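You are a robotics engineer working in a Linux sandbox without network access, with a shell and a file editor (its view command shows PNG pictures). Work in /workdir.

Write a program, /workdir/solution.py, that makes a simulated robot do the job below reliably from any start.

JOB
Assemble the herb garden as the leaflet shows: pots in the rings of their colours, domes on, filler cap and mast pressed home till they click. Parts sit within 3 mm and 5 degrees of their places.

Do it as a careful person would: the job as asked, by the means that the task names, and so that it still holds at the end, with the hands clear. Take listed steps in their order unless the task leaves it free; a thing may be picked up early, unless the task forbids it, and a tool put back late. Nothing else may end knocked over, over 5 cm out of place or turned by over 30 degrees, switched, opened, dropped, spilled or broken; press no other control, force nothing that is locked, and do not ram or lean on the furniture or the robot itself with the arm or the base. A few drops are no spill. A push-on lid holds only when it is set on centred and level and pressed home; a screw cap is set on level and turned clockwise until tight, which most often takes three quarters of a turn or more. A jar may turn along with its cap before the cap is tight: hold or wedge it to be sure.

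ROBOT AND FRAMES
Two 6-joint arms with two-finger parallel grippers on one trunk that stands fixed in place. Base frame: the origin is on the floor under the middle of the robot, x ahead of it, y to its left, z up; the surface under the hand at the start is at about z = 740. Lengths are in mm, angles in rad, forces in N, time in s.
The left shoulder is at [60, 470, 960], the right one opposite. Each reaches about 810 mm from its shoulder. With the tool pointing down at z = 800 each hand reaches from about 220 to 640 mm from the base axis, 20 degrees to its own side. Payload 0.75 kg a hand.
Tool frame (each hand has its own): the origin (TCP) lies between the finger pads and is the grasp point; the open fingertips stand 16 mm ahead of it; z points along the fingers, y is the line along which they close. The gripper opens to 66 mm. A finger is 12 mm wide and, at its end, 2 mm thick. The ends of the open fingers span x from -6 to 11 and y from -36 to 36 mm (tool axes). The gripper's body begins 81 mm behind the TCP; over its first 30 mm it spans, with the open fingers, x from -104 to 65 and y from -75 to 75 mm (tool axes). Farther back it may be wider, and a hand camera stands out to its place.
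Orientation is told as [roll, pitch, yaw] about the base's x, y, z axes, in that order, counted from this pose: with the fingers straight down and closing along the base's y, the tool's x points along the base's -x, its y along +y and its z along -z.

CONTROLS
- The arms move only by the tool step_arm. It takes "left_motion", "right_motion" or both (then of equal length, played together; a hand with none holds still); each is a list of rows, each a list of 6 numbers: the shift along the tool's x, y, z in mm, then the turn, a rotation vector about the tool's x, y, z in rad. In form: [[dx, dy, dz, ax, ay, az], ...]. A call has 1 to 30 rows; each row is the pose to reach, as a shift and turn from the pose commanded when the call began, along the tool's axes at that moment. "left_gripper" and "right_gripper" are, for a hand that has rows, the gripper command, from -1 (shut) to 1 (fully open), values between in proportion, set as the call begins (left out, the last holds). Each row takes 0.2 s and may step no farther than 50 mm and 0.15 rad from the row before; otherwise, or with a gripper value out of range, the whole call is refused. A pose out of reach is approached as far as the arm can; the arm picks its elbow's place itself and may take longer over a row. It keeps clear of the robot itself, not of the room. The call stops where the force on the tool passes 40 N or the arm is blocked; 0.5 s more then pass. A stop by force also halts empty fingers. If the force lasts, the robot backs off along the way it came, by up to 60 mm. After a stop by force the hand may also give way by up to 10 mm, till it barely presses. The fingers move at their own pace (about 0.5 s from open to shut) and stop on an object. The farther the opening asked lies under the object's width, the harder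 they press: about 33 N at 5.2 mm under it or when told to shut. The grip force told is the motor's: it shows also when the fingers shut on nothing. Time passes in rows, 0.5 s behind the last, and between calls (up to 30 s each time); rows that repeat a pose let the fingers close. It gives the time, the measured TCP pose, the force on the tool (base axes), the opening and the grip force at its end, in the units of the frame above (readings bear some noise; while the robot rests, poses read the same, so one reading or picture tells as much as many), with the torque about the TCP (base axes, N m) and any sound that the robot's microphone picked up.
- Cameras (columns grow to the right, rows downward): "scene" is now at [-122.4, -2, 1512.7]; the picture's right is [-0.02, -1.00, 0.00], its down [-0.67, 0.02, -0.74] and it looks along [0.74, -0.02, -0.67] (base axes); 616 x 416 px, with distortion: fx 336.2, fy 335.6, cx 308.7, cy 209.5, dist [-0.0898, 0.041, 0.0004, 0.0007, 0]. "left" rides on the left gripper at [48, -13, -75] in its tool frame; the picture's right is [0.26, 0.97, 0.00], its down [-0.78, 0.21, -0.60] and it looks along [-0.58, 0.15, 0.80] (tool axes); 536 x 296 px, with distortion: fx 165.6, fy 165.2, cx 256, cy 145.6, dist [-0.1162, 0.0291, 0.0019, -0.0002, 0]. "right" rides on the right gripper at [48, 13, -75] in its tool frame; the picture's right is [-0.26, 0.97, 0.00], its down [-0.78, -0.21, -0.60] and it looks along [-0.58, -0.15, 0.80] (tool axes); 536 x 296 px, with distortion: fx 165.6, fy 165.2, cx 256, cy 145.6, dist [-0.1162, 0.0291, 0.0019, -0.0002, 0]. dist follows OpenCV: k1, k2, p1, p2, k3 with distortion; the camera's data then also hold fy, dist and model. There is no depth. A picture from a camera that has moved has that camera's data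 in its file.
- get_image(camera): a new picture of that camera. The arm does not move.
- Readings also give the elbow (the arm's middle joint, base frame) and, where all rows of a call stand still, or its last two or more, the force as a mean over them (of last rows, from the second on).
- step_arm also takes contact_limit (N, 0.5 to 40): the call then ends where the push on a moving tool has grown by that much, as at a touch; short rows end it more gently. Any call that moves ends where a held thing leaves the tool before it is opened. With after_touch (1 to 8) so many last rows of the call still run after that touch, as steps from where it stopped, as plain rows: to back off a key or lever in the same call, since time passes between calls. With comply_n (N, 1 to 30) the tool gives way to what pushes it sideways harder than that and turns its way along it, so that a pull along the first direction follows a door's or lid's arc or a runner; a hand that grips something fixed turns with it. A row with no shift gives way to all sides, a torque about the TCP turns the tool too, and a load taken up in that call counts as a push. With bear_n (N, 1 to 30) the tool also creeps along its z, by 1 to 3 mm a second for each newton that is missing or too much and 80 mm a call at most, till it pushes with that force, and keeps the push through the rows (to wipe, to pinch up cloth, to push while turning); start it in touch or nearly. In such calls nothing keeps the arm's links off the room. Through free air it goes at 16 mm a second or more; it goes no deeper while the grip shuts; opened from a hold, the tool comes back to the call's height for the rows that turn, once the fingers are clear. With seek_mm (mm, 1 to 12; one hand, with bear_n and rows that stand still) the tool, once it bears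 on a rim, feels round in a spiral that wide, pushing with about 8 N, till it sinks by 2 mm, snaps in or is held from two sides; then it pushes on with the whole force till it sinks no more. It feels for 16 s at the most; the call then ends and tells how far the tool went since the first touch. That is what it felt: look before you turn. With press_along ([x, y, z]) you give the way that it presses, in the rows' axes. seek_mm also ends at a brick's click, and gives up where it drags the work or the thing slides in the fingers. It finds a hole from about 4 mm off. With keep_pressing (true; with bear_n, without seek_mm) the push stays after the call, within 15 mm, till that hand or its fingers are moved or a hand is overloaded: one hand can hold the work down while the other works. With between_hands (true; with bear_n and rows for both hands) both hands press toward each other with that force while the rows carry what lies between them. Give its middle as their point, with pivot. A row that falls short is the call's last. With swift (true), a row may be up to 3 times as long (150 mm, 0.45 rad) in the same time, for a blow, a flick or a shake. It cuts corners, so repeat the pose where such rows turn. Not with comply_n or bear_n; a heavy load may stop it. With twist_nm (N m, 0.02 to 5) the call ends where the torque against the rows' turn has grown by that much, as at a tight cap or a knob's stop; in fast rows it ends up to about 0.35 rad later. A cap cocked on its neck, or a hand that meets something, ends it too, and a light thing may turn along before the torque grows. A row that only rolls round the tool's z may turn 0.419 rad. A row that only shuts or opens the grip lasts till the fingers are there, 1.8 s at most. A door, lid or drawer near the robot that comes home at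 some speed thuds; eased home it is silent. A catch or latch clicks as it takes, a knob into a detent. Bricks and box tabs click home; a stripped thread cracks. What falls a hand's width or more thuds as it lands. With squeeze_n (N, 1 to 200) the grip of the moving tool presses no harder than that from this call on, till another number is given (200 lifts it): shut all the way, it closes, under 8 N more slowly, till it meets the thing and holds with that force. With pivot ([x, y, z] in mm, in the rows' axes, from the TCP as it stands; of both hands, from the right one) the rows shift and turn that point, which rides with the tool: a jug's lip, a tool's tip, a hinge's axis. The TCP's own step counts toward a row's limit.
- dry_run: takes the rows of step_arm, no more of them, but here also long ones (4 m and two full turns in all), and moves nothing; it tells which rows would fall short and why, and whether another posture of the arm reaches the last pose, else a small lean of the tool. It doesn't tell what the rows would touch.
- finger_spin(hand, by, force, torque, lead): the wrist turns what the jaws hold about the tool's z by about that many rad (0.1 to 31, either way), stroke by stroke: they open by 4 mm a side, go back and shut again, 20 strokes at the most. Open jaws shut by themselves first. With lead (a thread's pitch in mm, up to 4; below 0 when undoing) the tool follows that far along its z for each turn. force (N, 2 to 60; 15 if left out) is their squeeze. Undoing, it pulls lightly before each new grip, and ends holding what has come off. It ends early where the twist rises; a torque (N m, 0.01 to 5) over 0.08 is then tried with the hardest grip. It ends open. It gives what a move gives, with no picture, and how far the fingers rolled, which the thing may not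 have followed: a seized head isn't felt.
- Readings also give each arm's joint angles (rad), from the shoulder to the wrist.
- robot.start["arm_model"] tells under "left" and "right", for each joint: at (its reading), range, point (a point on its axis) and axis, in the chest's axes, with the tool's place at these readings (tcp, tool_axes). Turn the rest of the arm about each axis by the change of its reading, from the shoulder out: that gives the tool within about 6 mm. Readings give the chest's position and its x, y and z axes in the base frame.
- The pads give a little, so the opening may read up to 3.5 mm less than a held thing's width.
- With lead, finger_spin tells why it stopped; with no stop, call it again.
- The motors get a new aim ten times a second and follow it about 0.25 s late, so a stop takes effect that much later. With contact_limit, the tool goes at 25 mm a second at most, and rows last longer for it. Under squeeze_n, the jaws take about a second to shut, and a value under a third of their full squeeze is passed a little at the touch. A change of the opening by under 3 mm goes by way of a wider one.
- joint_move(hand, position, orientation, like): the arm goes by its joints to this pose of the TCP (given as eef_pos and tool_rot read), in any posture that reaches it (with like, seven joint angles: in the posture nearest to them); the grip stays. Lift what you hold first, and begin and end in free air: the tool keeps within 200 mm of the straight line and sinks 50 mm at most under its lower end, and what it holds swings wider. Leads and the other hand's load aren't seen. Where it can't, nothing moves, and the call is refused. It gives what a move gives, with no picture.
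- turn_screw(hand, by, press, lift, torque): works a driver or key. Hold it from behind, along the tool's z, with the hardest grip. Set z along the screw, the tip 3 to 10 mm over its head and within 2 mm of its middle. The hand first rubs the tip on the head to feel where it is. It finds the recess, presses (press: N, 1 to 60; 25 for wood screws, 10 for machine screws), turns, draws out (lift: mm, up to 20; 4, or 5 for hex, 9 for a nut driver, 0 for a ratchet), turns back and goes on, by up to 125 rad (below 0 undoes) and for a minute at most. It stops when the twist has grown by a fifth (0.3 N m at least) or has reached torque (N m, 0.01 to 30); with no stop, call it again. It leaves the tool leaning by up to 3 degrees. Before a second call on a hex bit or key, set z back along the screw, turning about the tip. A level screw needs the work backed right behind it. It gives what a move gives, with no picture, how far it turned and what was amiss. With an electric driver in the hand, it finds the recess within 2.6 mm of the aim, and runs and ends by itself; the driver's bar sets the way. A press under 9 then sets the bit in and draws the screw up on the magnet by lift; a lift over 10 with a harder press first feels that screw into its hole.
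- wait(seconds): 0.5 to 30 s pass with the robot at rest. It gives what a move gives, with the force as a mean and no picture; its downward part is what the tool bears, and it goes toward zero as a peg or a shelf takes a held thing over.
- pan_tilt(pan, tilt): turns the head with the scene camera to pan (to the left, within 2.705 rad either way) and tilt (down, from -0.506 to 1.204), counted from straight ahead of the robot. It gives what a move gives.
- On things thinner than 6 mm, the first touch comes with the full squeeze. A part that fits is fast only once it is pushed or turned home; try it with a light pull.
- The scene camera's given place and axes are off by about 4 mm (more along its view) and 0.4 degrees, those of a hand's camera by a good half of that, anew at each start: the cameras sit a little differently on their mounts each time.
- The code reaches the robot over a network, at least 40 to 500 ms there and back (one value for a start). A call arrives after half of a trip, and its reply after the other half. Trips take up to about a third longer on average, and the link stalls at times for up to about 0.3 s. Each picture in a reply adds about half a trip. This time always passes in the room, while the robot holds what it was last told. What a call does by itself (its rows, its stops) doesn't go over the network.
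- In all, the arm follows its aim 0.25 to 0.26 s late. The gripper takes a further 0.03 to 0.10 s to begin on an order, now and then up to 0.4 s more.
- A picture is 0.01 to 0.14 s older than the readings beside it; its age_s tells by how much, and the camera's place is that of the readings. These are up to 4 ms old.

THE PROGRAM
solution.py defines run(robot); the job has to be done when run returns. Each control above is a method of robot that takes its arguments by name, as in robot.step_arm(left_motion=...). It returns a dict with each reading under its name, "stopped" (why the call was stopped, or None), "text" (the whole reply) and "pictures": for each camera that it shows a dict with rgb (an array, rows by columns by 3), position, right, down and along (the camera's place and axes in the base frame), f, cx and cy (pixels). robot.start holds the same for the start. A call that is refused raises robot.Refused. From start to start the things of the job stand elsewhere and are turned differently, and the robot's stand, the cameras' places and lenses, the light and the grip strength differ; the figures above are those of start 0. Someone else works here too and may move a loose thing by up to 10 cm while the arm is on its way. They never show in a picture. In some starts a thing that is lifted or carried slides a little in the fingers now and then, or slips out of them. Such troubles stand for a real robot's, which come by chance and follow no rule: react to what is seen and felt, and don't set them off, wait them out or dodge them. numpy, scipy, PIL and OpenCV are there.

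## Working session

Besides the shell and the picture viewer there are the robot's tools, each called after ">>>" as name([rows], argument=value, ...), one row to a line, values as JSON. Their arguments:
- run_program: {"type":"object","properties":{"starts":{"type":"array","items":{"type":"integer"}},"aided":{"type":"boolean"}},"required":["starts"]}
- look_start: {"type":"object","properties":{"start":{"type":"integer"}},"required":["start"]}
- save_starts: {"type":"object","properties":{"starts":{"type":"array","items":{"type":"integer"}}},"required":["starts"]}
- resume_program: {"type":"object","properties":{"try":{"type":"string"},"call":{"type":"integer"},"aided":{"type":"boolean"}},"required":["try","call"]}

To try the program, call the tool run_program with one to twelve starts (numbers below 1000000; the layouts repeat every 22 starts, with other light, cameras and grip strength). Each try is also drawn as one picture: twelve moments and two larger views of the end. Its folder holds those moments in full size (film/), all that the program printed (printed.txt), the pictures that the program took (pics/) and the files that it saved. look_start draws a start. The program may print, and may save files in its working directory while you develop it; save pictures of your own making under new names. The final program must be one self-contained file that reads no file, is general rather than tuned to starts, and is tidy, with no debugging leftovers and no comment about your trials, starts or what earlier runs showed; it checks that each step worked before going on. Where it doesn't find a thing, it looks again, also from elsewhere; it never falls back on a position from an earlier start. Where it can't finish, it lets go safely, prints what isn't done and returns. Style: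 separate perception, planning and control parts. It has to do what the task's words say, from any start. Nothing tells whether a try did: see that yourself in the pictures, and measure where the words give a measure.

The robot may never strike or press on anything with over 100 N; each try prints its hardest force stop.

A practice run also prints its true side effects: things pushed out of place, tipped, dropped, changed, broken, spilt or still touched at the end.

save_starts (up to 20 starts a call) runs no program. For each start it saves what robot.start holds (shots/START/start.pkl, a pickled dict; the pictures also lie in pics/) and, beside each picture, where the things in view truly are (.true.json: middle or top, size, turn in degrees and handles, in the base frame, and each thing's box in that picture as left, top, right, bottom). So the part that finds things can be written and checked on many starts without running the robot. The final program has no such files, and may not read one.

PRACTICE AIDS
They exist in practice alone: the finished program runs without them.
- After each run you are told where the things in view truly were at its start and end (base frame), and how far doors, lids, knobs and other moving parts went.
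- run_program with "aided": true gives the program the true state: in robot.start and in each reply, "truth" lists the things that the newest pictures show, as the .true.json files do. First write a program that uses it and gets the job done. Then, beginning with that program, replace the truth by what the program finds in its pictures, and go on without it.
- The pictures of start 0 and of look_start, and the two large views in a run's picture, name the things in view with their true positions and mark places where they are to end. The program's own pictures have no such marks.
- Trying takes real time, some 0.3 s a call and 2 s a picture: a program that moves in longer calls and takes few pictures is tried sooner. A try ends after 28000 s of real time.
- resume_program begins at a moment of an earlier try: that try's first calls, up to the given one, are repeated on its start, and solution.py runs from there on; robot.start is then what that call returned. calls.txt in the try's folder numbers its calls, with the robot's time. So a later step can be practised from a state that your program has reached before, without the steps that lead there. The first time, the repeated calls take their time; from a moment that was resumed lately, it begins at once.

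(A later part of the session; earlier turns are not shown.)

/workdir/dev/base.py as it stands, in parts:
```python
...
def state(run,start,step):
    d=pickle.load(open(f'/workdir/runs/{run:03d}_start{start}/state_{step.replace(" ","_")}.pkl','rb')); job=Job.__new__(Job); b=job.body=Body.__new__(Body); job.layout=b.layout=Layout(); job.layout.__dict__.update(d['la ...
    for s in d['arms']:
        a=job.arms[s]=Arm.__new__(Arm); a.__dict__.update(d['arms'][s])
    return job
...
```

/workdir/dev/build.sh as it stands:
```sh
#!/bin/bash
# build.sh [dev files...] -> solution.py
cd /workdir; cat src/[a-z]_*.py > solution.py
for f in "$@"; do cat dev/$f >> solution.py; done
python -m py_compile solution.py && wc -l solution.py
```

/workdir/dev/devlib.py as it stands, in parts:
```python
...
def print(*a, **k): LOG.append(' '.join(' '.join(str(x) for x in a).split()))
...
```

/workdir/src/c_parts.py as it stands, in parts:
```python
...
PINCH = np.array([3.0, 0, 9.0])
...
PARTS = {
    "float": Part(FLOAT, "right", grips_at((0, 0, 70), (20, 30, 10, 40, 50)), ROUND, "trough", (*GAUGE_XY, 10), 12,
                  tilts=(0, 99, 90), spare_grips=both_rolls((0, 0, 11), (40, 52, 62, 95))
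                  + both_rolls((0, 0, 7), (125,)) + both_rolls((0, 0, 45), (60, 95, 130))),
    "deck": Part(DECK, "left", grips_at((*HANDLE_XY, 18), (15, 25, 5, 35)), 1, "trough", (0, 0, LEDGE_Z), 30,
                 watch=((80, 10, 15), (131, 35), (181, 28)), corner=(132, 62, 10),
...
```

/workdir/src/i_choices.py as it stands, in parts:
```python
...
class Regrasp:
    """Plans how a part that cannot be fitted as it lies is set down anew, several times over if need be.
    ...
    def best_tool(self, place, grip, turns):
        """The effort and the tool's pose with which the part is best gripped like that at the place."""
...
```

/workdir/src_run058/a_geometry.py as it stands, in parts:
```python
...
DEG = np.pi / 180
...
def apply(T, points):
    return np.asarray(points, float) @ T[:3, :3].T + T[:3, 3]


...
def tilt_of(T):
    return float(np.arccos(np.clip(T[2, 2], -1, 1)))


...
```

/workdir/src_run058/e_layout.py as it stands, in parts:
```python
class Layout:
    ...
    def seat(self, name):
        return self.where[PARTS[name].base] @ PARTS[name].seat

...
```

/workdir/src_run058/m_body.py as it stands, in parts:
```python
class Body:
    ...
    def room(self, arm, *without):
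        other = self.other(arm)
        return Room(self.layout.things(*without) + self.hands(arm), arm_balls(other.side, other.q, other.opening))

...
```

```bash
cd /workdir/dev; cat > chain.py <<'EOF'
from base import *
j=state(55,411,'lamp'); name='lamp'; part=PARTS[name]; arm=j.arms['left']; seat=j.layout.seat(name); room=j.body.room(arm,name)
if len(sys.argv)>1: part.spare_grips+=eval(sys.argv[1])
R=Regrasp(part,seat,room)
tl=np.array([round(tilt_of(P)/DEG) for P in R.places])
reach=np.array([[R.best_tool(P,g,part.turns)[0] for g in R.grips] for P in R.places])
for k,g in enumerate(R.grips): print(k,apply(g,PINCH),'z',g[:3,2],'x',g[:3,0],'after %.0f'%R.after_grip[k],{t:int((reach[tl==t,k]<np.inf).sum()) for t in (0,90,170)})
for t in (0,90,170): print(t,(tl==t).sum(),(R.after_place[tl==t]<np.inf).sum(),R.after_place[tl==t].min())
EOF
python chain.py "grips_at((0,-33.5,14),(55,),np.pi/2)" & python chain.py | tail -3; wait
```

```text
0 66 66 10.78138988268034
90 72 63 16.00181341058674
170 72 72 41.03445951302607
0 [  0.  -30.5  13.5] z [ 0.    0.71 -0.71] x [-0.   -0.71 -0.71] after 2 {0: 30, 90: 34, 170: 0}
1 [  0.  -30.5  13.5] z [ 0.    0.64 -0.77] x [-0.   -0.77 -0.64] after 3 {0: 32, 90: 30, 170: 0}
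2 [  0.  -30.5  13.5] z [ 0.    0.75 -0.66] x [-0.   -0.66 -0.75] after 3 {0: 28, 90: 40, 170: 0}
3 [  0.  -30.5  13.5] z [ 0.    0.57 -0.82] x [-0.   -0.82 -0.57] after 5 {0: 40, 90: 30, 170: 0}
4 [-32.  -74.5  11. ] z [ 0.57  0.   -0.82] x [-0.82  0.   -0.57] after 3 {0: 31, 90: 0, 170: 0}
5 [-32.  -74.5  11. ] z [ 0.67  0.   -0.74] x [-0.74  0.   -0.67] after 3 {0: 29, 90: 0, 170: 0}
6 [-32.  -74.5  11. ] z [ 0.42  0.   -0.91] x [-0.91  0.   -0.42] after 3 {0: 44, 90: 0, 170: 0}
7 [  0.  -30.5   5. ] z [0.   0.71 0.71] x [ 0.    0.71 -0.71] after 19 {0: 0, 90: 38, 170: 0}
8 [  0.  -30.5   5. ] z [0.   0.57 0.82] x [ 0.    0.82 -0.57] after 18 {0: 0, 90: 36, 170: 36}
9 [  0.  -30.5   5. ] z [-0.   -0.17  0.98] x [0.   0.98 0.17] after 42 {0: 0, 90: 0, 170: 68}
10 [  0.  -30.5   5. ] z [0.   0.71 0.71] x [-0.   -0.71  0.71] after 17 {0: 0, 90: 33, 170: 32}
11 [  0.  -30.5   5. ] z [0.   0.57 0.82] x [-0.   -0.82  0.57] after 17 {0: 0, 90: 30, 170: 41}
12 [  0.  -30.5   5. ] z [-0.   -0.17  0.98] x [-0.   -0.98 -0.17] after 41 {0: 0, 90: 0, 170: 68}
13 [  0.  -33.5  12. ] z [ 0.  0. -1.] x [-0. -1.  0.] after 13 {0: 54, 90: 0, 170: 0}
14 [  0.  -33.5  12. ] z [ 0.    0.34 -0.94] x [-0.   -0.94 -0.34] after 15 {0: 46, 90: 0, 170: 0}
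15 [  0.  -33.5  12. ] z [-0.   -0.5  -0.87] x [-0.   -0.87  0.5 ] after 14 {0: 48, 90: 0, 170: 0}
16 [  0.  -33.5  12. ] z [ 0.  0. -1.] x [0. 1. 0.] after 15 {0: 53, 90: 0, 170: 0}
17 [  0.  -33.5  12. ] z [ 0.    0.34 -0.94] x [0.   0.94 0.34] after 16 {0: 44, 90: 0, 170: 0}
18 [  0.  -33.5  12. ] z [-0.   -0.5  -0.87] x [ 0.    0.87 -0.5 ] after 18 {0: 47, 90: 0, 170: 0}
19 [ 32.  -74.5  11. ] z [-0.34  0.   -0.94] x [ 0.94 -0.   -0.34] after 17 {0: 45, 90: 0, 170: 0}
20 [ 32.  -74.5  11. ] z [-0.67  0.   -0.74] x [ 0.74 -0.   -0.67] after 19 {0: 29, 90: 0, 170: 0}
21 [ 32.  -74.5  11. ] z [-0.34  0.   -0.94] x [-0.94  0.    0.34] after 15 {0: 43, 90: 0, 170: 0}
22 [ 32.  -74.5  11. ] z [-0.67  0.   -0.74] x [-0.74  0.    0.67] after 16 {0: 25, 90: 0, 170: 0}
23 [-32.  -74.5  11. ] z [ 0.34  0.   -0.94] x [-0.94  0.   -0.34] after 16 {0: 46, 90: 0, 170: 0}
24 [-32.  -74.5  11. ] z [ 0.34 -0.   -0.94] x [ 0.94 -0.    0.34] after 15 {0: 42, 90: 0, 170: 0}
25 [ 32.  -74.5   3. ] z [-0.57  0.    0.82] x [-0.82  0.   -0.57] after 45 {0: 0, 90: 0, 170: 31}
26 [ 32.  -74.5   3. ] z [-0.57  0.    0.82] x [ 0.82 -0.    0.57] after 47 {0: 0, 90: 0, 170: 32}
27 [-32.  -74.5   3. ] z [0.57 0.   0.82] x [ 0.82  0.   -0.57] after 45 {0: 0, 90: 0, 170: 33}
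28 [-32.  -74.5   3. ] z [ 0.57 -0.    0.82] x [-0.82  0.    0.57] after 47 {0: 0, 90: 0, 170: 33}
29 [  0.  -33.5  14. ] z [ 0.    0.82 -0.57] x [-0.   -0.57 -0.82] after 14 {0: 25, 90: 45, 170: 0}
0 66 66 10.78138988268034
90 72 65 16.00181341058674
170 72 72 41.03445951302607
```

```bash
cd /workdir; for s in 15 541; do grep -A30 "== lamp1" runs/061_start$s/log.txt | cut -c1-220; done
```

```text
== lamp1: call 102, t=181
v42 search ['lamp'] missing []
== lamp2: call 104, t=181
v48 close_in lamp [-0.19 0.24 -0.78 0.33 0.37 0.51] lean 34 lamp 0.87/153 | lamp 0.85/149 | lamp 0.81/139 | lamp 0.84/151
v49 holds lamp opening 23.5 tilt 1.2 slip [-0.3 -0.1 0.2] 0.6 lamp 0.83/121
v50 holds lamp opening 23.5 tilt 2.2 slip [ 0.09 0.02 -0.06] 0.2 lamp 0.85/122
v51 holds lamp opening 23.5 tilt 2.1 slip [-0.01 -0.02 -0.03] 0.1 lamp 0.85/122
put down [('lamp', '(488 427 740) tilt 0')] lean 34
== lamp3: call 125, t=217
v57 close_in lamp [-0.63 0.07 -1.08 0.08 -0.01 -0.02] lean 49 lamp 0.92/159 | lamp 0.90/168 | lamp 0.81/129 | lamp 0.83/136 | lamp 0.88/143
v58 holds lamp opening 23.6 tilt 0.5 slip [-0.4 0.09 -0.12] 0.4 lamp 0.92/126
v59 holds lamp opening 23.6 tilt 0.5 slip [-0.02 0.04 -0.02] 0.0 lamp 0.92/126
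put down [('lamp', '(488 442 756) tilt 90')] lean 42
== lamp4: call 149, t=266
v60 search ['lamp'] missing []
v61 search ['lamp'] missing []
inspected lamp [488.65 474.86 755. ] (488 436 740) tilt 0 TRUE [([487.0, 475.0, 755.0], 0)]
== lamp1: call 91, t=149
v45 close_in lamp [ 0.18 0.82 -1.19 0.11 -0.18 0.13] lean 49 lamp 0.89/119 | lamp 0.89/152 | lamp 0.89/124 | lamp 0.84/123 | lamp 0.83/122
v46 holds lamp opening 23.5 tilt 0.5 slip [-0.43 0.02 -0.25] 0.3 lamp 0.91/107
v47 holds lamp opening 23.5 tilt 0.5 slip [ 0.02 -0.04 -0.05] 0.0 lamp 0.89/104
put down [('lamp', '(481 385 740) tilt 0')] lean 50
== lamp2: call 115, t=200
v51 close_in lamp [ 0.13 0.22 -0.83 0.35 -0.04 -0.14] lean 49 lamp 0.88/144 | lamp 0.86/160 | lamp 0.85/129
v52 holds lamp opening 23.3 tilt 0.2 slip [-0.29 -0.15 0.07] 0.4 lamp 0.91/103
v53 holds lamp opening 23.3 tilt 0.2 slip [-0.04 -0.04 0.07] 0.1 lamp 0.89/102
put down [('lamp', '(481 400 756) tilt 90')] lean 41
== lamp3: call 134, t=245
v54 search ['lamp'] missing []
v55 search ['lamp'] missing []
inspected lamp [479.2 379.48 755. ] (479 341 740) tilt 0 TRUE [([483.0, 379.0, 755.0], 0)]
```

```bash
cd /workdir/dev; python unused.py; ./build.sh; cd ..; awk 'length>120' solution.py | wc -l; diff solution_run058.py solution.py; cp solution.py solution_run062.py; cp -r src src_run062
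```

```text
default never set likely_starts count
default never set clear_spots count
unused __len__
unused __call__
2447 solution.py
0
536a537
>     `flats` holds the spots of its top and of its underside by which a fingertip can draw it over the table.
540c541
<                  loose=False, clicks=False, tilts=(0,), spare_grips=()):
---
>                  loose=False, clicks=False, tilts=(0,), spare_grips=(), flats=()):
545c546
<         self.tilts, self.spare_grips = tilts, list(spare_grips)
---
>         self.tilts, self.spare_grips, self.flats = tilts, list(spare_grips), flats
583c584
<                  + both_rolls((0, -33.5, 12), (0, 20, -30), np.pi / 2) + grips_at((0, -33.5, 14), (55,), np.pi / 2)
---
>                  + both_rolls((0, -33.5, 12), (0, 20, -30), np.pi / 2)
585c586,588
<                  + both_rolls((32, -74.5, 3), (145,), np.pi) + both_rolls((-32, -74.5, 3), (145,))),
---
>                  + both_rolls((32, -74.5, 3), (145,), np.pi) + both_rolls((-32, -74.5, 3), (145,)),
>                  flats=([*lattice(np.linspace(-90, 60, 11), (-83, -69), (16.2,)), (0, -30, 18)],
>                         [*lattice(np.linspace(-90, 90, 13), (-83, -69), (0,)), (0, -20, 0)])),
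1368a1372
> TOUCH_GAP = 6.0
1429,1430c1433,1435
<     """The effort and the tool's pose with which the shut fingertips best come down on the point."""
<     tools = [leaning(point, bearing(side, point), lean * DEG) @ pose(-FINGERTIP) for lean in (15, 25, 35, 45)]
---
>     """The effort and the tool's pose from which the shut fingertips best come down on the point."""
>     tools = [leaning(point + TOUCH_GAP * Z, bearing(side, point), lean * DEG) @ pose(-FINGERTIP)
>              for lean in (15, 25, 35, 45, 52)]
1433a1439,1458
> def best_drag(part, lies, room):
>     """The tool's poses over a spot of a part that lies flat and far out, before and after it is drawn near; or None."""
>     middle, outline = part.shape.middle(lies), apply(lies, part.shape.hull_points())
>     inward = (SHOULDER[part.hand] - middle) * (1, 1, 0)
>     if not part.flats or norm(inward) < 600 or abs(lies[2, 2]) < 0.95:
>         return None
> 
>     def cost(spot):
>         return best_touch(part.hand, spot, room)[0] + (np.cross(unit(inward), spot - middle)[2] / 15) ** 2
> 
>     def is_clear(pull):
>         return clearance(room.things, outline + pull).min() > 8 and cost(spot + pull) < np.inf
> 
>     least, spot = easiest(apply(lies, part.flats[0 if lies[2, 2] > 0 else 1]), cost)
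>     pulls = list(itertools.takewhile(is_clear, np.outer(np.arange(30, 111, 10), unit(inward))))
>     if least == np.inf or not pulls:
>         return None
>     return [best_touch(part.hand, point, room)[1] for point in (spot, spot + pulls[-1])]
> 
> 
1724a1750,1756
>     def drag(self, depth, goal, newtons):
>         """Go straight down, and bear on the work all the way to the goal."""
>         down = lifted(self.tool, -depth)
>         way, path = self.way_through([down], 4.0), self.way_through([down, goal], 4.0)
>         play({self: self.rows(way, -Z) + self.rows(way[-1:] * 4 + path[len(way):], -newtons * Z)})
>         self.run(path[-1:] * 2)
> 
2164a2197,2210
>     def close_in_over(self, arm, name, tool):
>         """Bring the shut fingertips to that pose over a spot of a thing; gives how far above the spot they are."""
>         over = inv(self.layout.where[name]) @ tool
>         lies = self.close_in(arm, name, over, spare=0)
>         return apply(arm.tool, FINGERTIP)[2] - apply(lies @ over, FINGERTIP)[2] + TOUCH_GAP
> 
>     def draw_near(self, arm, name, first, last):
>         """Draw a flat part over the table under the fingertips, and see where it has got to."""
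>         arm.drag(self.close_in_over(arm, name, first), lifted(last, -TOUCH_GAP), 5)
>         self.layout.put(name, shifted(self.layout.where[name], (last - first)[:3, 3] * (1, 1, 0)))
>         arm.glide(lifted(arm.tool, 20), backed(arm.tool, 60), step=8)
>         self.body.go_home(arm)
>         self.body.survey((name,))
> 
2166c2212
<         """Grip the part and lift it; tells whether it can be fitted from that grip."""
---
>         """Grip the part and lift it, or draw it nearer first; tells whether it can be fitted as it is held."""
2173a2220,2223
>         is_handy = cost < np.inf and stretch(arm.side, where[name] @ grip) < EASY_REACH
>         if not is_handy and (drag := best_drag(part, where[name], room)):
>             self.draw_near(arm, name, *drag)
>             return False
2202a2253
>         arm = self.arms[PARTS[name].hand]
2206c2257,2258
<             self.put_down(self.arms[PARTS[name].hand])
---
>             if arm.cargo:
>                 self.put_down(arm)
2277,2279c2329,2330
<         arm, lies = self.arms["right"], self.layout.where[name]
<         top = Z * SHAPES[name].bounds[1][2]
<         cost, tool = best_touch(arm.side, apply(lies, top + 6 * Z), self.body.room(arm))
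---
>         arm, top = self.arms["right"], apply(self.layout.where[name], Z * SHAPES[name].bounds[1][2])
>         cost, tool = best_touch(arm.side, top, self.body.room(arm))
2282c2333
<         lies = self.close_in(arm, name, inv(lies) @ tool, spare=0)
---
>         depth = self.close_in_over(arm, name, tool)
2284c2335
<         arm.press(apply(over, FINGERTIP)[2] - apply(lies, top)[2], 16)
---
>         arm.press(depth, 16)
```

>>> run_program(starts=[541,543,546,547,548,549,550,551,552,553,554,555])

```text
start 541: the program ran to its end; ended at 648 s after 448 calls; force stops 0; side effects: none; picture: runs/062_start541/film.png
truly, at the start (base frame, mm): herb trough middle [507.0, -27.0, 776.0], turned -120.0 degrees; float gauge middle [454.0, -234.0, 781.0], turned -95.0 degrees; pot deck middle [443.0, 314.0, 755.0], turned -83.0 degrees; basil pot middle [346.0, -282.0, 777.0], turned -124.0 degrees; seedling dome middle [448.0, -476.0, 761.0], turned -103.0 degrees; thyme pot middle [528.0, -243.0, 777.0], turned -100.0 degrees; seedling dome middle [714.0, -361.0, 761.0], turned -110.0 degrees; sage pot middle [442.0, -306.0, 777.0], turned -59.0 degrees; seedling dome middle [551.0, -428.0, 761.0], turned -122.0 degrees; grow lamp middle [628.0, 347.0, 755.0], turned -72.0 degrees; filler cap middle [457.0, -390.0, 748.0], turned -83.0 degrees; lamp mast middle [628.0, -261.0, 863.0], turned -95.0 degrees; mast holder middle [628.0, -261.0, 760.0], turned -95.0 degrees
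truly, at the end (base frame, mm): herb trough middle [379.0, -29.0, 776.0], turned -115.0 degrees; float gauge middle [346.0, -129.0, 791.0], turned -75.0 degrees; pot deck middle [363.0, -21.0, 817.0], turned -115.0 degrees; basil pot middle [414.0, 57.0, 799.0], turned -53.0 degrees; seedling dome middle [414.0, 58.0, 834.0], turned -113.0 degrees; thyme pot middle [386.0, -2.0, 799.0], turned -81.0 degrees; seedling dome middle [360.0, -62.0, 834.0], turned -119.0 degrees; sage pot middle [360.0, -63.0, 799.0], turned -39.0 degrees; seedling dome middle [386.0, -3.0, 834.0], turned -83.0 degrees; grow lamp middle [406.0, -42.0, 976.0], turned -115.0 degrees; filler cap middle [294.0, -104.0, 817.0], turned -48.0 degrees; lamp mast middle [442.0, -58.0, 877.0], turned -25.0 degrees; mast holder middle [626.0, -261.0, 760.0], turned -94.0 degrees
The herb garden is assembled.

start 543: the program ran to its end; ended at 773 s after 552 calls; force stops 0; side effects: none; picture: runs/062_start543/film.png
truly, at the start (base frame, mm): herb trough middle [540.0, -7.0, 776.0], turned -84.0 degrees; float gauge middle [443.0, -237.0, 781.0], turned -130.0 degrees; pot deck middle [516.0, 340.0, 755.0], turned -84.0 degrees; basil pot middle [357.0, -402.0, 777.0], turned -99.0 degrees; seedling dome middle [493.0, -436.0, 761.0], turned -114.0 degrees; thyme pot middle [522.0, -215.0, 777.0], turned -79.0 degrees; seedling dome middle [636.0, -348.0, 761.0], turned -54.0 degrees; sage pot middle [356.0, -209.0, 777.0], turned -109.0 degrees; seedling dome middle [660.0, -463.0, 761.0], turned -93.0 degrees; grow lamp middle [758.0, 276.0, 755.0], turned -111.0 degrees; filler cap middle [542.0, -306.0, 748.0], turned -87.0 degrees; lamp mast middle [628.0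, -238.0, 863.0], turned -74.0 degrees
truly, at the end (base frame, mm): herb trough middle [376.0, -3.0, 776.0], turned -90.0 degrees; float gauge middle [388.0, -107.0, 791.0], turned -131.0 degrees; pot deck middle [359.0, -2.0, 817.0], turned -90.0 degrees; basil pot middle [373.0, 90.0, 799.0], turned 20.0 degrees; seedling dome middle [373.0, 25.0, 834.0], turned -54.0 degrees; thyme pot middle [373.0, 25.0, 799.0], turned -55.0 degrees; seedling dome middle [374.0, -42.0, 834.0], turned -10.0 degrees; sage pot middle [373.0, -41.0, 799.0], turned -101.0 degrees; seedling dome middle [374.0, 90.0, 834.0], turned -36.0 degrees; grow lamp middle [406.0, -3.0, 976.0], turned -90.0 degrees; filler cap middle [331.0, -106.0, 817.0], turned -27.0 degrees; lamp mast middle [446.0, -3.0, 877.0], turned 0.0 degrees
The herb garden is assembled.

start 546: the program ran to its end; ended at 720 s after 420 calls; force stops 0; side effects: none; picture: runs/062_start546/film.png
truly, at the start (base frame, mm): herb trough middle [544.0, -37.0, 776.0], turned -86.0 degrees; float gauge middle [513.0, -242.0, 781.0], turned -88.0 degrees; pot deck middle [484.0, 295.0, 755.0], turned -107.0 degrees; basil pot middle [369.0, -289.0, 777.0], turned -84.0 degrees; seedling dome middle [446.0, -460.0, 761.0], turned -56.0 degrees; thyme pot middle [600.0, -227.0, 777.0], turned -94.0 degrees; seedling dome middle [644.0, -350.0, 761.0], turned -77.0 degrees; sage pot middle [451.0, -325.0, 777.0], turned -84.0 degrees; seedling dome middle [526.0, -428.0, 761.0], turned -90.0 degrees; grow lamp middle [686.0, 322.0, 755.0], turned -98.0 degrees; filler cap middle [524.0, -297.0, 748.0], turned -87.0 degrees; lamp mast middle [693.0, -228.0, 863.0], turned -89.0 degrees
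truly, at the end (base frame, mm): herb trough middle [388.0, -18.0, 776.0], turned -103.0 degrees; float gauge middle [376.0, -121.0, 791.0], turned -129.0 degrees; pot deck middle [371.0, -13.0, 817.0], turned -103.0 degrees; basil pot middle [404.0, 74.0, 799.0], turned 6.0 degrees; seedling dome middle [404.0, 75.0, 834.0], turned -39.0 degrees; thyme pot middle [390.0, 9.0, 799.0], turned -61.0 degrees; seedling dome middle [375.0, -55.0, 834.0], turned -45.0 degrees; sage pot middle [377.0, -55.0, 799.0], turned -46.0 degrees; seedling dome middle [389.0, 10.0, 834.0], turned -31.0 degrees; grow lamp middle [417.0, -24.0, 976.0], turned -102.0 degrees; filler cap middle [321.0, -108.0, 817.0], turned -55.0 degrees; lamp mast middle [456.0, -33.0, 877.0], turned -12.0 degrees
yellow dome, attempt 1: the yellow dome is not where it was
The herb garden is assembled.

start 547: the program ran to its end; ended at 837 s after 445 calls; force stops 0; side effects: none; picture: runs/062_start547/film.png
truly, at the start (base frame, mm): herb trough middle [549.0, -37.0, 776.0], turned -103.0 degrees; float gauge middle [466.0, -257.0, 781.0], turned -104.0 degrees; pot deck middle [394.0, 291.0, 755.0], turned -87.0 degrees; basil pot middle [463.0, -412.0, 777.0], turned -89.0 degrees; seedling dome middle [539.0, -440.0, 761.0], turned -93.0 degrees; thyme pot middle [556.0, -241.0, 777.0], turned -88.0 degrees; seedling dome middle [675.0, -331.0, 761.0], turned -87.0 degrees; sage pot middle [382.0, -276.0, 777.0], turned -105.0 degrees; seedling dome middle [611.0, -453.0, 761.0], turned -66.0 degrees; grow lamp middle [556.0, 321.0, 755.0], turned -94.0 degrees; filler cap middle [560.0, -312.0, 748.0], turned -84.0 degrees; lamp mast middle [652.0, -254.0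, 863.0], turned -90.0 degrees
truly, at the end (base frame, mm): herb trough middle [376.0, -28.0, 776.0], turned -114.0 degrees; float gauge middle [344.0, -128.0, 791.0], turned -82.0 degrees; pot deck middle [360.0, -20.0, 817.0], turned -114.0 degrees; basil pot middle [410.0, 58.0, 799.0], turned -57.0 degrees; seedling dome middle [409.0, 58.0, 834.0], turned -2.0 degrees; thyme pot middle [384.0, -2.0, 799.0], turned -70.0 degrees; seedling dome middle [357.0, -62.0, 834.0], turned -48.0 degrees; sage pot middle [358.0, -62.0, 799.0], turned -82.0 degrees; seedling dome middle [383.0, -2.0, 834.0], turned -15.0 degrees; grow lamp middle [403.0, -40.0, 976.0], turned -113.0 degrees; filler cap middle [293.0, -104.0, 817.0], turned -93.0 degrees; lamp mast middle [440.0, -56.0, 877.0], turned -23.0 degrees
purple dome, attempt 1: the purple dome is not where it was
The herb garden is assembled.

start 548: the program ran to its end; ended at 673 s after 488 calls; force stops 0; side effects: none; picture: runs/062_start548/film.png
truly, at the start (base frame, mm): herb trough middle [575.0, -39.0, 776.0], turned -93.0 degrees; float gauge middle [418.0, -190.0, 781.0], turned -90.0 degrees; pot deck middle [430.0, 308.0, 755.0], turned -85.0 degrees; basil pot middle [360.0, -323.0, 777.0], turned -96.0 degrees; seedling dome middle [421.0, -465.0, 761.0], turned -98.0 degrees; thyme pot middle [547.0, -273.0, 777.0], turned -95.0 degrees; seedling dome middle [627.0, -356.0, 761.0], turned -81.0 degrees; sage pot middle [451.0, -304.0, 777.0], turned -67.0 degrees; seedling dome middle [661.0, -462.0, 761.0], turned -95.0 degrees; grow lamp middle [603.0, 264.0, 755.0], turned -82.0 degrees; filler cap middle [493.0, -391.0, 748.0], turned -77.0 degrees;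 lamp mast middle [641.0, -241.0, 863.0], turned -102.0 degrees; mast holder middle [641.0, -241.0, 760.0], turned -102.0 degrees
truly, at the end (base frame, mm): herb trough middle [383.0, -18.0, 776.0], turned -102.0 degrees; float gauge middle [371.0, -122.0, 791.0], turned -117.0 degrees; pot deck middle [365.0, -14.0, 817.0], turned -102.0 degrees; basil pot middle [399.0, 74.0, 799.0], turned 11.0 degrees; seedling dome middle [384.0, 10.0, 834.0], turned -66.0 degrees; thyme pot middle [384.0, 9.0, 799.0], turned -96.0 degrees; seedling dome middle [398.0, 74.0, 834.0], turned -43.0 degrees; sage pot middle [371.0, -55.0, 799.0], turned -51.0 degrees; seedling dome middle [371.0, -56.0, 834.0], turned -54.0 degrees; grow lamp middle [412.0, -25.0, 976.0], turned -102.0 degrees; filler cap middle [316.0, -109.0, 817.0], turned -30.0 degrees; lamp mast middle [450.0, -33.0, 877.0], turned -12.0 degrees
The herb garden is assembled.

start 549: the program ran to its end; ended at 747 s after 554 calls; force stops 0; side effects: none; picture: runs/062_start549/film.png
truly, at the start (base frame, mm): herb trough middle [499.0, -17.0, 776.0], turned -76.0 degrees; float gauge middle [325.0, -158.0, 781.0], turned -91.0 degrees; pot deck middle [478.0, 298.0, 755.0], turned -100.0 degrees; basil pot middle [378.0, -398.0, 777.0], turned -96.0 degrees; seedling dome middle [463.0, -465.0, 761.0], turned -62.0 degrees; thyme pot middle [553.0, -227.0, 777.0], turned -91.0 degrees; seedling dome middle [701.0, -354.0, 761.0], turned -64.0 degrees; sage pot middle [378.0, -323.0, 777.0], turned -84.0 degrees; seedling dome middle [655.0, -461.0, 761.0], turned -107.0 degrees; grow lamp middle [658.0, 328.0, 755.0], turned -102.0 degrees; filler cap middle [538.0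, -308.0, 748.0], turned -112.0 degrees; lamp mast middle [643.0, -267.0, 863.0], turned -91.0 degrees; mast holder middle [643.0, -267.0, 760.0], turned -91.0 degrees
truly, at the end (base frame, mm): herb trough middle [379.0, 5.0, 776.0], turned -89.0 degrees; float gauge middle [393.0, -99.0, 791.0], turned -136.0 degrees; pot deck middle [362.0, 6.0, 817.0], turned -89.0 degrees; basil pot middle [374.0, 97.0, 799.0], turned -123.0 degrees; seedling dome middle [375.0, 31.0, 834.0], turned -1.0 degrees; thyme pot middle [375.0, 31.0, 799.0], turned -74.0 degrees; seedling dome middle [376.0, -33.0, 834.0], turned -18.0 degrees; sage pot middle [377.0, -34.0, 799.0], turned -53.0 degrees; seedling dome middle [374.0, 97.0, 834.0], turned -46.0 degrees; grow lamp middle [409.0, 5.0, 976.0], turned -88.0 degrees; filler cap middle [335.0, -99.0, 817.0], turned -51.0 degrees; lamp mast middle [449.0, 6.0, 877.0], turned 2.0 degrees; mast holder middle [643.0, -269.0, 760.0], turned -91.0 degrees
The herb garden is assembled.

start 550: the program ran to its end; ended at 736 s after 484 calls; force stops 0; side effects: none; picture: runs/062_start550/film.png
truly, at the start (base frame, mm): herb trough middle [563.0, -26.0, 776.0], turned -98.0 degrees; float gauge middle [408.0, -164.0, 781.0], turned -105.0 degrees; pot deck middle [441.0, 296.0, 755.0], turned -93.0 degrees; basil pot middle [372.0, -375.0, 777.0], turned -56.0 degrees; seedling dome middle [463.0, -443.0, 761.0], turned -100.0 degrees; thyme pot middle [526.0, -246.0, 777.0], turned -81.0 degrees; seedling dome middle [644.0, -340.0, 761.0], turned -78.0 degrees; sage pot middle [384.0, -263.0, 777.0], turned -54.0 degrees; seedling dome middle [626.0, -438.0, 761.0], turned -52.0 degrees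; grow lamp middle [619.0, 284.0, 755.0], turned -72.0 degrees; filler cap middle [466.0, -332.0, 748.0], turned -66.0 degrees; lamp mast middle [626.0, -256.0, 863.0], turned -82.0 degrees; mast holder middle [626.0, -256.0, 760.0], turned -82.0 degrees
truly, at the end (base frame, mm): herb trough middle [382.0, -13.0, 776.0], turned -102.0 degrees; float gauge middle [370.0, -117.0, 791.0], turned -117.0 degrees; pot deck middle [365.0, -8.0, 817.0], turned -102.0 degrees; basil pot middle [398.0, 79.0, 799.0], turned -85.0 degrees; seedling dome middle [400.0, 80.0, 834.0], turned -85.0 degrees; thyme pot middle [384.0, 15.0, 799.0], turned -35.0 degrees; seedling dome middle [384.0, 14.0, 834.0], turned -44.0 degrees; sage pot middle [370.0, -50.0, 799.0], turned -35.0 degrees; seedling dome middle [370.0, -50.0, 834.0], turned -3.0 degrees; grow lamp middle [411.0, -19.0, 976.0], turned -102.0 degrees; filler cap middle [315.0, -104.0, 817.0], turned -17.0 degrees; lamp mast middle [450.0, -28.0, 877.0], turned -12.0 degrees; mast holder middle [624.0, -256.0, 760.0], turned -82.0 degrees
green dome, attempt 1: the green dome is not where it was
The herb garden is assembled.

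start 551: the program ran to its end; ended at 697 s after 471 calls; force stops 0; side effects: none; picture: runs/062_start551/film.png
truly, at the start (base frame, mm): herb trough middle [578.0, -9.0, 776.0], turned -82.0 degrees; float gauge middle [429.0, -175.0, 781.0], turned -70.0 degrees; pot deck middle [418.0, 308.0, 755.0], turned -95.0 degrees; basil pot middle [369.0, -361.0, 777.0], turned -88.0 degrees; seedling dome middle [455.0, -408.0, 761.0], turned -126.0 degrees; thyme pot middle [561.0, -229.0, 777.0], turned -110.0 degrees; seedling dome middle [692.0, -324.0, 761.0], turned -63.0 degrees; sage pot middle [477.0, -305.0, 777.0], turned -96.0 degrees; seedling dome middle [548.0, -461.0, 761.0], turned -74.0 degrees; grow lamp middle [574.0, 283.0, 755.0], turned -84.0 degrees; filler cap middle [608.0, -333.0, 748.0], turned -74.0 degrees; lamp mast middle [672.0, -215.0, 863.0], turned -88.0 degrees
truly, at the end (base frame, mm): herb trough middle [383.0, 2.0, 776.0], turned -90.0 degrees; float gauge middle [395.0, -103.0, 791.0], turned -111.0 degrees; pot deck middle [365.0, 2.0, 817.0], turned -90.0 degrees; basil pot middle [379.0, 95.0, 799.0], turned -119.0 degrees; seedling dome middle [379.0, -38.0, 834.0], turned -80.0 degrees; thyme pot middle [380.0, 29.0, 799.0], turned -78.0 degrees; seedling dome middle [380.0, 95.0, 834.0], turned -19.0 degrees; sage pot middle [380.0, -37.0, 799.0], turned -51.0 degrees; seedling dome middle [379.0, 29.0, 834.0], turned -14.0 degrees; grow lamp middle [413.0, 2.0, 976.0], turned -90.0 degrees; filler cap middle [337.0, -102.0, 817.0], turned -29.0 degrees; lamp mast middle [452.0, 2.0, 877.0], turned 0.0 degrees
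deck, attempt 1: the deck is not where it was
purple pot, attempt 1: stopped in row 6 (right hand): the held thing left the tool; the commanded pose is now the measured one
While backing off: the purple pot has slipped out of the hand
The herb garden is assembled.

start 552: the program ran to its end; ended at 713 s after 488 calls; force stops 0; side effects: none; picture: runs/062_start552/film.png
truly, at the start (base frame, mm): herb trough middle [554.0, -40.0, 776.0], turned -98.0 degrees; float gauge middle [399.0, -166.0, 781.0], turned -75.0 degrees; pot deck middle [471.0, 287.0, 755.0], turned -86.0 degrees; basil pot middle [349.0, -330.0, 777.0], turned -96.0 degrees; seedling dome middle [539.0, -436.0, 761.0], turned -66.0 degrees; thyme pot middle [550.0, -269.0, 777.0], turned -87.0 degrees; seedling dome middle [641.0, -344.0, 761.0], turned -107.0 degrees; sage pot middle [468.0, -301.0, 777.0], turned -97.0 degrees; seedling dome middle [624.0, -476.0, 761.0], turned -109.0 degrees; grow lamp middle [696.0, 271.0, 755.0], turned -59.0 degrees; filler cap middle [424.0, -383.0, 748.0], turned -55.0 degrees; lamp mast middle [635.0, -245.0, 863.0], turned -90.0 degrees; mast holder middle [635.0, -245.0, 760.0], turned -90.0 degrees
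truly, at the end (base frame, mm): herb trough middle [381.0, -12.0, 776.0], turned -102.0 degrees; float gauge middle [371.0, -116.0, 791.0], turned -56.0 degrees; pot deck middle [363.0, -8.0, 817.0], turned -102.0 degrees; basil pot middle [395.0, 80.0, 799.0], turned 14.0 degrees; seedling dome middle [395.0, 80.0, 834.0], turned 27.0 degrees; thyme pot middle [382.0, 15.0, 799.0], turned -57.0 degrees; seedling dome middle [382.0, 15.0, 834.0], turned -59.0 degrees; sage pot middle [369.0, -49.0, 799.0], turned -89.0 degrees; seedling dome middle [368.0, -49.0, 834.0], turned -59.0 degrees; grow lamp middle [411.0, -19.0, 977.0], turned -102.0 degrees; filler cap middle [314.0, -104.0, 817.0], turned -24.0 degrees; lamp mast middle [449.0, -27.0, 877.0], turned -12.0 degrees
The herb garden is assembled.

start 553: the program ran to its end; ended at 837 s after 457 calls; force stops 0; side effects: none; picture: runs/062_start553/film.png
truly, at the start (base frame, mm): herb trough middle [566.0, -15.0, 776.0], turned -78.0 degrees; float gauge middle [366.0, -146.0, 781.0], turned -120.0 degrees; pot deck middle [396.0, 311.0, 755.0], turned -101.0 degrees; basil pot middle [358.0, -292.0, 777.0], turned -51.0 degrees; seedling dome middle [462.0, -457.0, 761.0], turned -56.0 degrees; thyme pot middle [540.0, -260.0, 777.0], turned -75.0 degrees; seedling dome middle [677.0, -347.0, 761.0], turned -92.0 degrees; sage pot middle [451.0, -299.0, 777.0], turned -87.0 degrees; seedling dome middle [621.0, -469.0, 761.0], turned -109.0 degrees; grow lamp middle [629.0, 341.0, 755.0], turned -100.0 degrees; filler cap middle [598.0, -364.0, 748.0], turned -92.0 degrees; lamp mast middle [647.0, -253.0, 863.0], turned -104.0 degrees; mast holder middle [647.0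, -253.0, 760.0], turned -104.0 degrees
truly, at the end (base frame, mm): herb trough middle [376.0, 0.0, 776.0], turned -90.0 degrees; float gauge middle [388.0, -104.0, 791.0], turned 165.0 degrees; pot deck middle [358.0, 0.0, 817.0], turned -90.0 degrees; basil pot middle [372.0, 93.0, 799.0], turned 35.0 degrees; seedling dome middle [372.0, 93.0, 834.0], turned -25.0 degrees; thyme pot middle [373.0, 26.0, 799.0], turned -56.0 degrees; seedling dome middle [373.0, -39.0, 834.0], turned -61.0 degrees; sage pot middle [373.0, -39.0, 799.0], turned -57.0 degrees; seedling dome middle [372.0, 26.0, 834.0], turned -48.0 degrees; grow lamp middle [406.0, 0.0, 976.0], turned -90.0 degrees; filler cap middle [331.0, -104.0, 817.0], turned -46.0 degrees; lamp mast middle [446.0, 0.0, 877.0], turned 0.0 degrees
The herb garden is assembled.

start 554: the program ran to its end; ended at 890 s after 461 calls; force stops 0; side effects: none; picture: runs/062_start554/film.png
truly, at the start (base frame, mm): herb trough middle [579.0, -43.0, 776.0], turned -94.0 degrees; float gauge middle [502.0, -224.0, 781.0], turned -84.0 degrees; pot deck middle [455.0, 285.0, 755.0], turned -65.0 degrees; basil pot middle [361.0, -415.0, 777.0], turned -59.0 degrees; seedling dome middle [453.0, -475.0, 761.0], turned -100.0 degrees; thyme pot middle [560.0, -296.0, 777.0], turned -91.0 degrees; seedling dome middle [647.0, -357.0, 761.0], turned -73.0 degrees; sage pot middle [389.0, -241.0, 777.0], turned -109.0 degrees; seedling dome middle [531.0, -421.0, 761.0], turned -90.0 degrees; grow lamp middle [665.0, 276.0, 755.0], turned -104.0 degrees; filler cap middle [572.0, -358.0, 748.0], turned -92.0 degrees; lamp mast middle [639.0, -246.0, 863.0], turned -91.0 degrees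; mast holder middle [639.0, -246.0, 760.0], turned -91.0 degrees
truly, at the end (base frame, mm): herb trough middle [372.0, -23.0, 776.0], turned -108.0 degrees; float gauge middle [351.0, -126.0, 791.0], turned -85.0 degrees; pot deck middle [355.0, -17.0, 817.0], turned -107.0 degrees; basil pot middle [397.0, 67.0, 799.0], turned 60.0 degrees; seedling dome middle [396.0, 67.0, 834.0], turned 16.0 degrees; thyme pot middle [376.0, 5.0, 799.0], turned -31.0 degrees; seedling dome middle [376.0, 4.0, 834.0], turned -31.0 degrees; sage pot middle [357.0, -58.0, 799.0], turned -95.0 degrees; seedling dome middle [358.0, -59.0, 834.0], turned -32.0 degrees; grow lamp middle [401.0, -32.0, 976.0], turned -108.0 degrees; filler cap middle [297.0, -108.0, 817.0], turned 11.0 degrees; lamp mast middle [438.0, -44.0, 877.0], turned -18.0 degrees
The herb garden is assembled.

start 555: the program ran to its end; ended at 813 s after 503 calls; force stops 0; side effects: none; picture: runs/062_start555/film.png
truly, at the start (base frame, mm): herb trough middle [530.0, -39.0, 776.0], turned -80.0 degrees; float gauge middle [360.0, -109.0, 781.0], turned -99.0 degrees; pot deck middle [492.0, 305.0, 755.0], turned -99.0 degrees; basil pot middle [348.0, -302.0, 777.0], turned -55.0 degrees; seedling dome middle [474.0, -476.0, 761.0], turned -77.0 degrees; thyme pot middle [544.0, -242.0, 777.0], turned -75.0 degrees; seedling dome middle [612.0, -352.0, 761.0], turned -78.0 degrees; sage pot middle [339.0, -210.0, 777.0], turned -106.0 degrees; seedling dome middle [641.0, -457.0, 761.0], turned -75.0 degrees; grow lamp middle [711.0, 262.0, 755.0], turned -111.0 degrees; filler cap middle [454.0, -379.0, 748.0], turned -55.0 degrees; lamp mast middle [648.0, -251.0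, 863.0], turned -95.0 degrees; mast holder middle [648.0, -251.0, 760.0], turned -95.0 degrees
truly, at the end (base frame, mm): herb trough middle [369.0, -2.0, 776.0], turned -90.0 degrees; float gauge middle [381.0, -105.0, 791.0], turned -143.0 degrees; pot deck middle [351.0, -1.0, 817.0], turned -90.0 degrees; basil pot middle [365.0, 91.0, 799.0], turned -100.0 degrees; seedling dome middle [365.0, 25.0, 834.0], turned -15.0 degrees; thyme pot middle [365.0, 25.0, 799.0], turned -46.0 degrees; seedling dome middle [366.0, 91.0, 834.0], turned -33.0 degrees; sage pot middle [366.0, -41.0, 799.0], turned -94.0 degrees; seedling dome middle [365.0, -41.0, 834.0], turned -15.0 degrees; grow lamp middle [399.0, -1.0, 976.0], turned -90.0 degrees; filler cap middle [324.0, -105.0, 817.0], turned -11.0 degrees; lamp mast middle [438.0, -1.0, 877.0], turned 0.0 degrees
deck, attempt 1: the deck is not where it was
The herb garden is assembled.
```

```bash
cd /workdir/dev; cat meas.py; cat > ends062.txt <<'EOF'
541 379 -29 -115 346 -129 363 -21 414 57 386 -2 360 -63 414 58 386 -3 360 -62 406 -42 294 -104 442 -58
543 376 -3 -90 388 -107 359 -2 373 90 373 25 373 -41 374 90 373 25 374 -42 406 -3 331 -106 446 -3
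546 388 -18 -103 376 -121 371 -13 404 74 390 9 377 -55 404 75 389 10 375 -55 417 -24 321 -108 456 -33
547 376 -28 -114 344 -128 360 -20 410 58 384 -2 358 -62 409 58 383 -2 357 -62 403 -40 293 -104 440 -56
548 383 -18 -102 371 -122 365 -14 399 74 384 9 371 -55 398 74 384 10 371 -56 412 -25 316 -109 450 -33
549 379 5 -89 393 -99 362 6 374 97 375 31 377 -34 374 97 375 31 376 -33 409 5 335 -99 449 6
550 382 -13 -102 370 -117 365 -8 398 79 384 15 370 -50 400 80 384 14 370 -50 411 -19 315 -104 450 -28
551 383 2 -90 395 -103 365 2 379 95 380 29 380 -37 380 95 379 29 379 -38 413 2 337 -102 452 2
552 381 -12 -102 371 -116 363 -8 395 80 382 15 369 -49 395 80 382 15 368 -49 411 -19 314 -104 449 -27
553 376 0 -90 388 -104 358 0 372 93 373 26 373 -39 372 93 372 26 373 -39 406 0 331 -104 446 0
554 372 -23 -108 351 -126 355 -17 397 67 376 5 357 -58 396 67 376 4 358 -59 401 -32 297 -108 438 -44
555 369 -2 -90 381 -105 351 -1 365 91 365 25 366 -41 366 91 365 25 365 -41 399 -1 324 -105 438 -1
EOF
python meas.py < ends062.txt; ls ../runs/062_start543/film
```

```text
import sys,numpy as np
# start | trough x y yaw | float | deck | pots g y p | domes g y p | lamp | cap | mast
N=['float','deck','gp','yp','pp','gd','yd','pd','lamp','cap','mast']
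S=np.array([(104,30),(0,0),(-92,14),(-26,14),(40,14),(-92,14),(-26,14),(40,14),(0,48.5),(104,-28),(0,88)],float)
for l in sys.stdin:
    v=np.array(l.split(),float); a=np.radians(v[3]); R=np.array([[np.cos(a),-np.sin(a)],[np.sin(a),np.cos(a)]])
    P=(v[4:].reshape(-1,2)-v[1:3])@R+(0,18.5); d=np.linalg.norm(P-S,axis=1)
    print(int(v[0]),' '.join('%s %.1f'%x for x in zip(N,d)),'| max %.1f'%d.max())
541 float 1.0 deck 0.8 gp 0.7 yp 1.5 pp 2.0 gd 1.7 yd 0.5 pd 2.4 lamp 0.4 cap 1.2 mast 0.4 | max 2.4
543 float 0.5 deck 1.8 gp 1.8 yp 2.5 pp 2.5 gd 2.7 yd 2.5 pd 2.7 lamp 0.0 cap 1.8 mast 0.5 | max 2.7
546 float 0.9 deck 1.3 gp 1.4 yp 0.8 pp 2.6 gd 2.4 yd 1.7 pd 1.0 lamp 0.8 cap 1.9 mast 0.7 | max 2.6
547 float 0.4 deck 1.0 gp 0.7 yp 1.6 pp 2.5 gd 0.3 yd 0.7 pd 1.6 lamp 0.5 cap 1.8 mast 0.6 | max 2.5
548 float 1.6 deck 0.2 gp 1.7 yp 0.6 pp 1.4 gd 1.1 yd 1.6 pd 0.7 lamp 0.8 cap 1.1 mast 1.1 | max 1.7
549 float 0.7 deck 2.0 gp 1.1 yp 1.0 pp 2.1 gd 1.1 yd 1.0 pd 2.2 lamp 0.5 cap 1.0 mast 0.6 | max 2.2
550 float 1.6 deck 1.6 gp 1.7 yp 1.9 pp 1.4 gd 3.9 yd 1.2 pd 1.4 lamp 0.4 cap 1.1 mast 0.6 | max 3.9
551 float 1.1 deck 0.5 gp 1.1 yp 1.8 pp 1.8 gd 1.8 yd 1.1 pd 0.5 lamp 0.0 cap 0.5 mast 0.5 | max 1.8
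552 float 0.4 deck 0.2 gp 1.3 yp 0.6 pp 1.4 gd 1.3 yd 0.6 pd 1.2 lamp 1.0 cap 0.1 mast 0.6 | max 1.4
553 float 0.5 deck 0.5 gp 1.1 yp 1.5 pp 1.8 gd 1.1 yd 0.5 pd 1.8 lamp 0.0 cap 1.5 mast 0.5 | max 1.8
554 float 0.6 deck 0.7 gp 1.4 yp 1.9 pp 2.3 gd 1.1 yd 0.9 pd 2.7 lamp 0.5 cap 1.4 mast 0.5 | max 2.7
555 float 1.1 deck 1.1 gp 1.1 yp 1.1 pp 1.8 gd 1.8 yd 1.1 pd 1.1 lamp 1.0 cap 1.8 mast 1.1 | max 1.8
00_0s.png
01_41s.png
02_82s.png
03_117s.png
04_179s.png
05_227s.png
06_328s.png
07_438s.png
08_509s.png
09_590s.png
10_688s.png
11_773s.png
```

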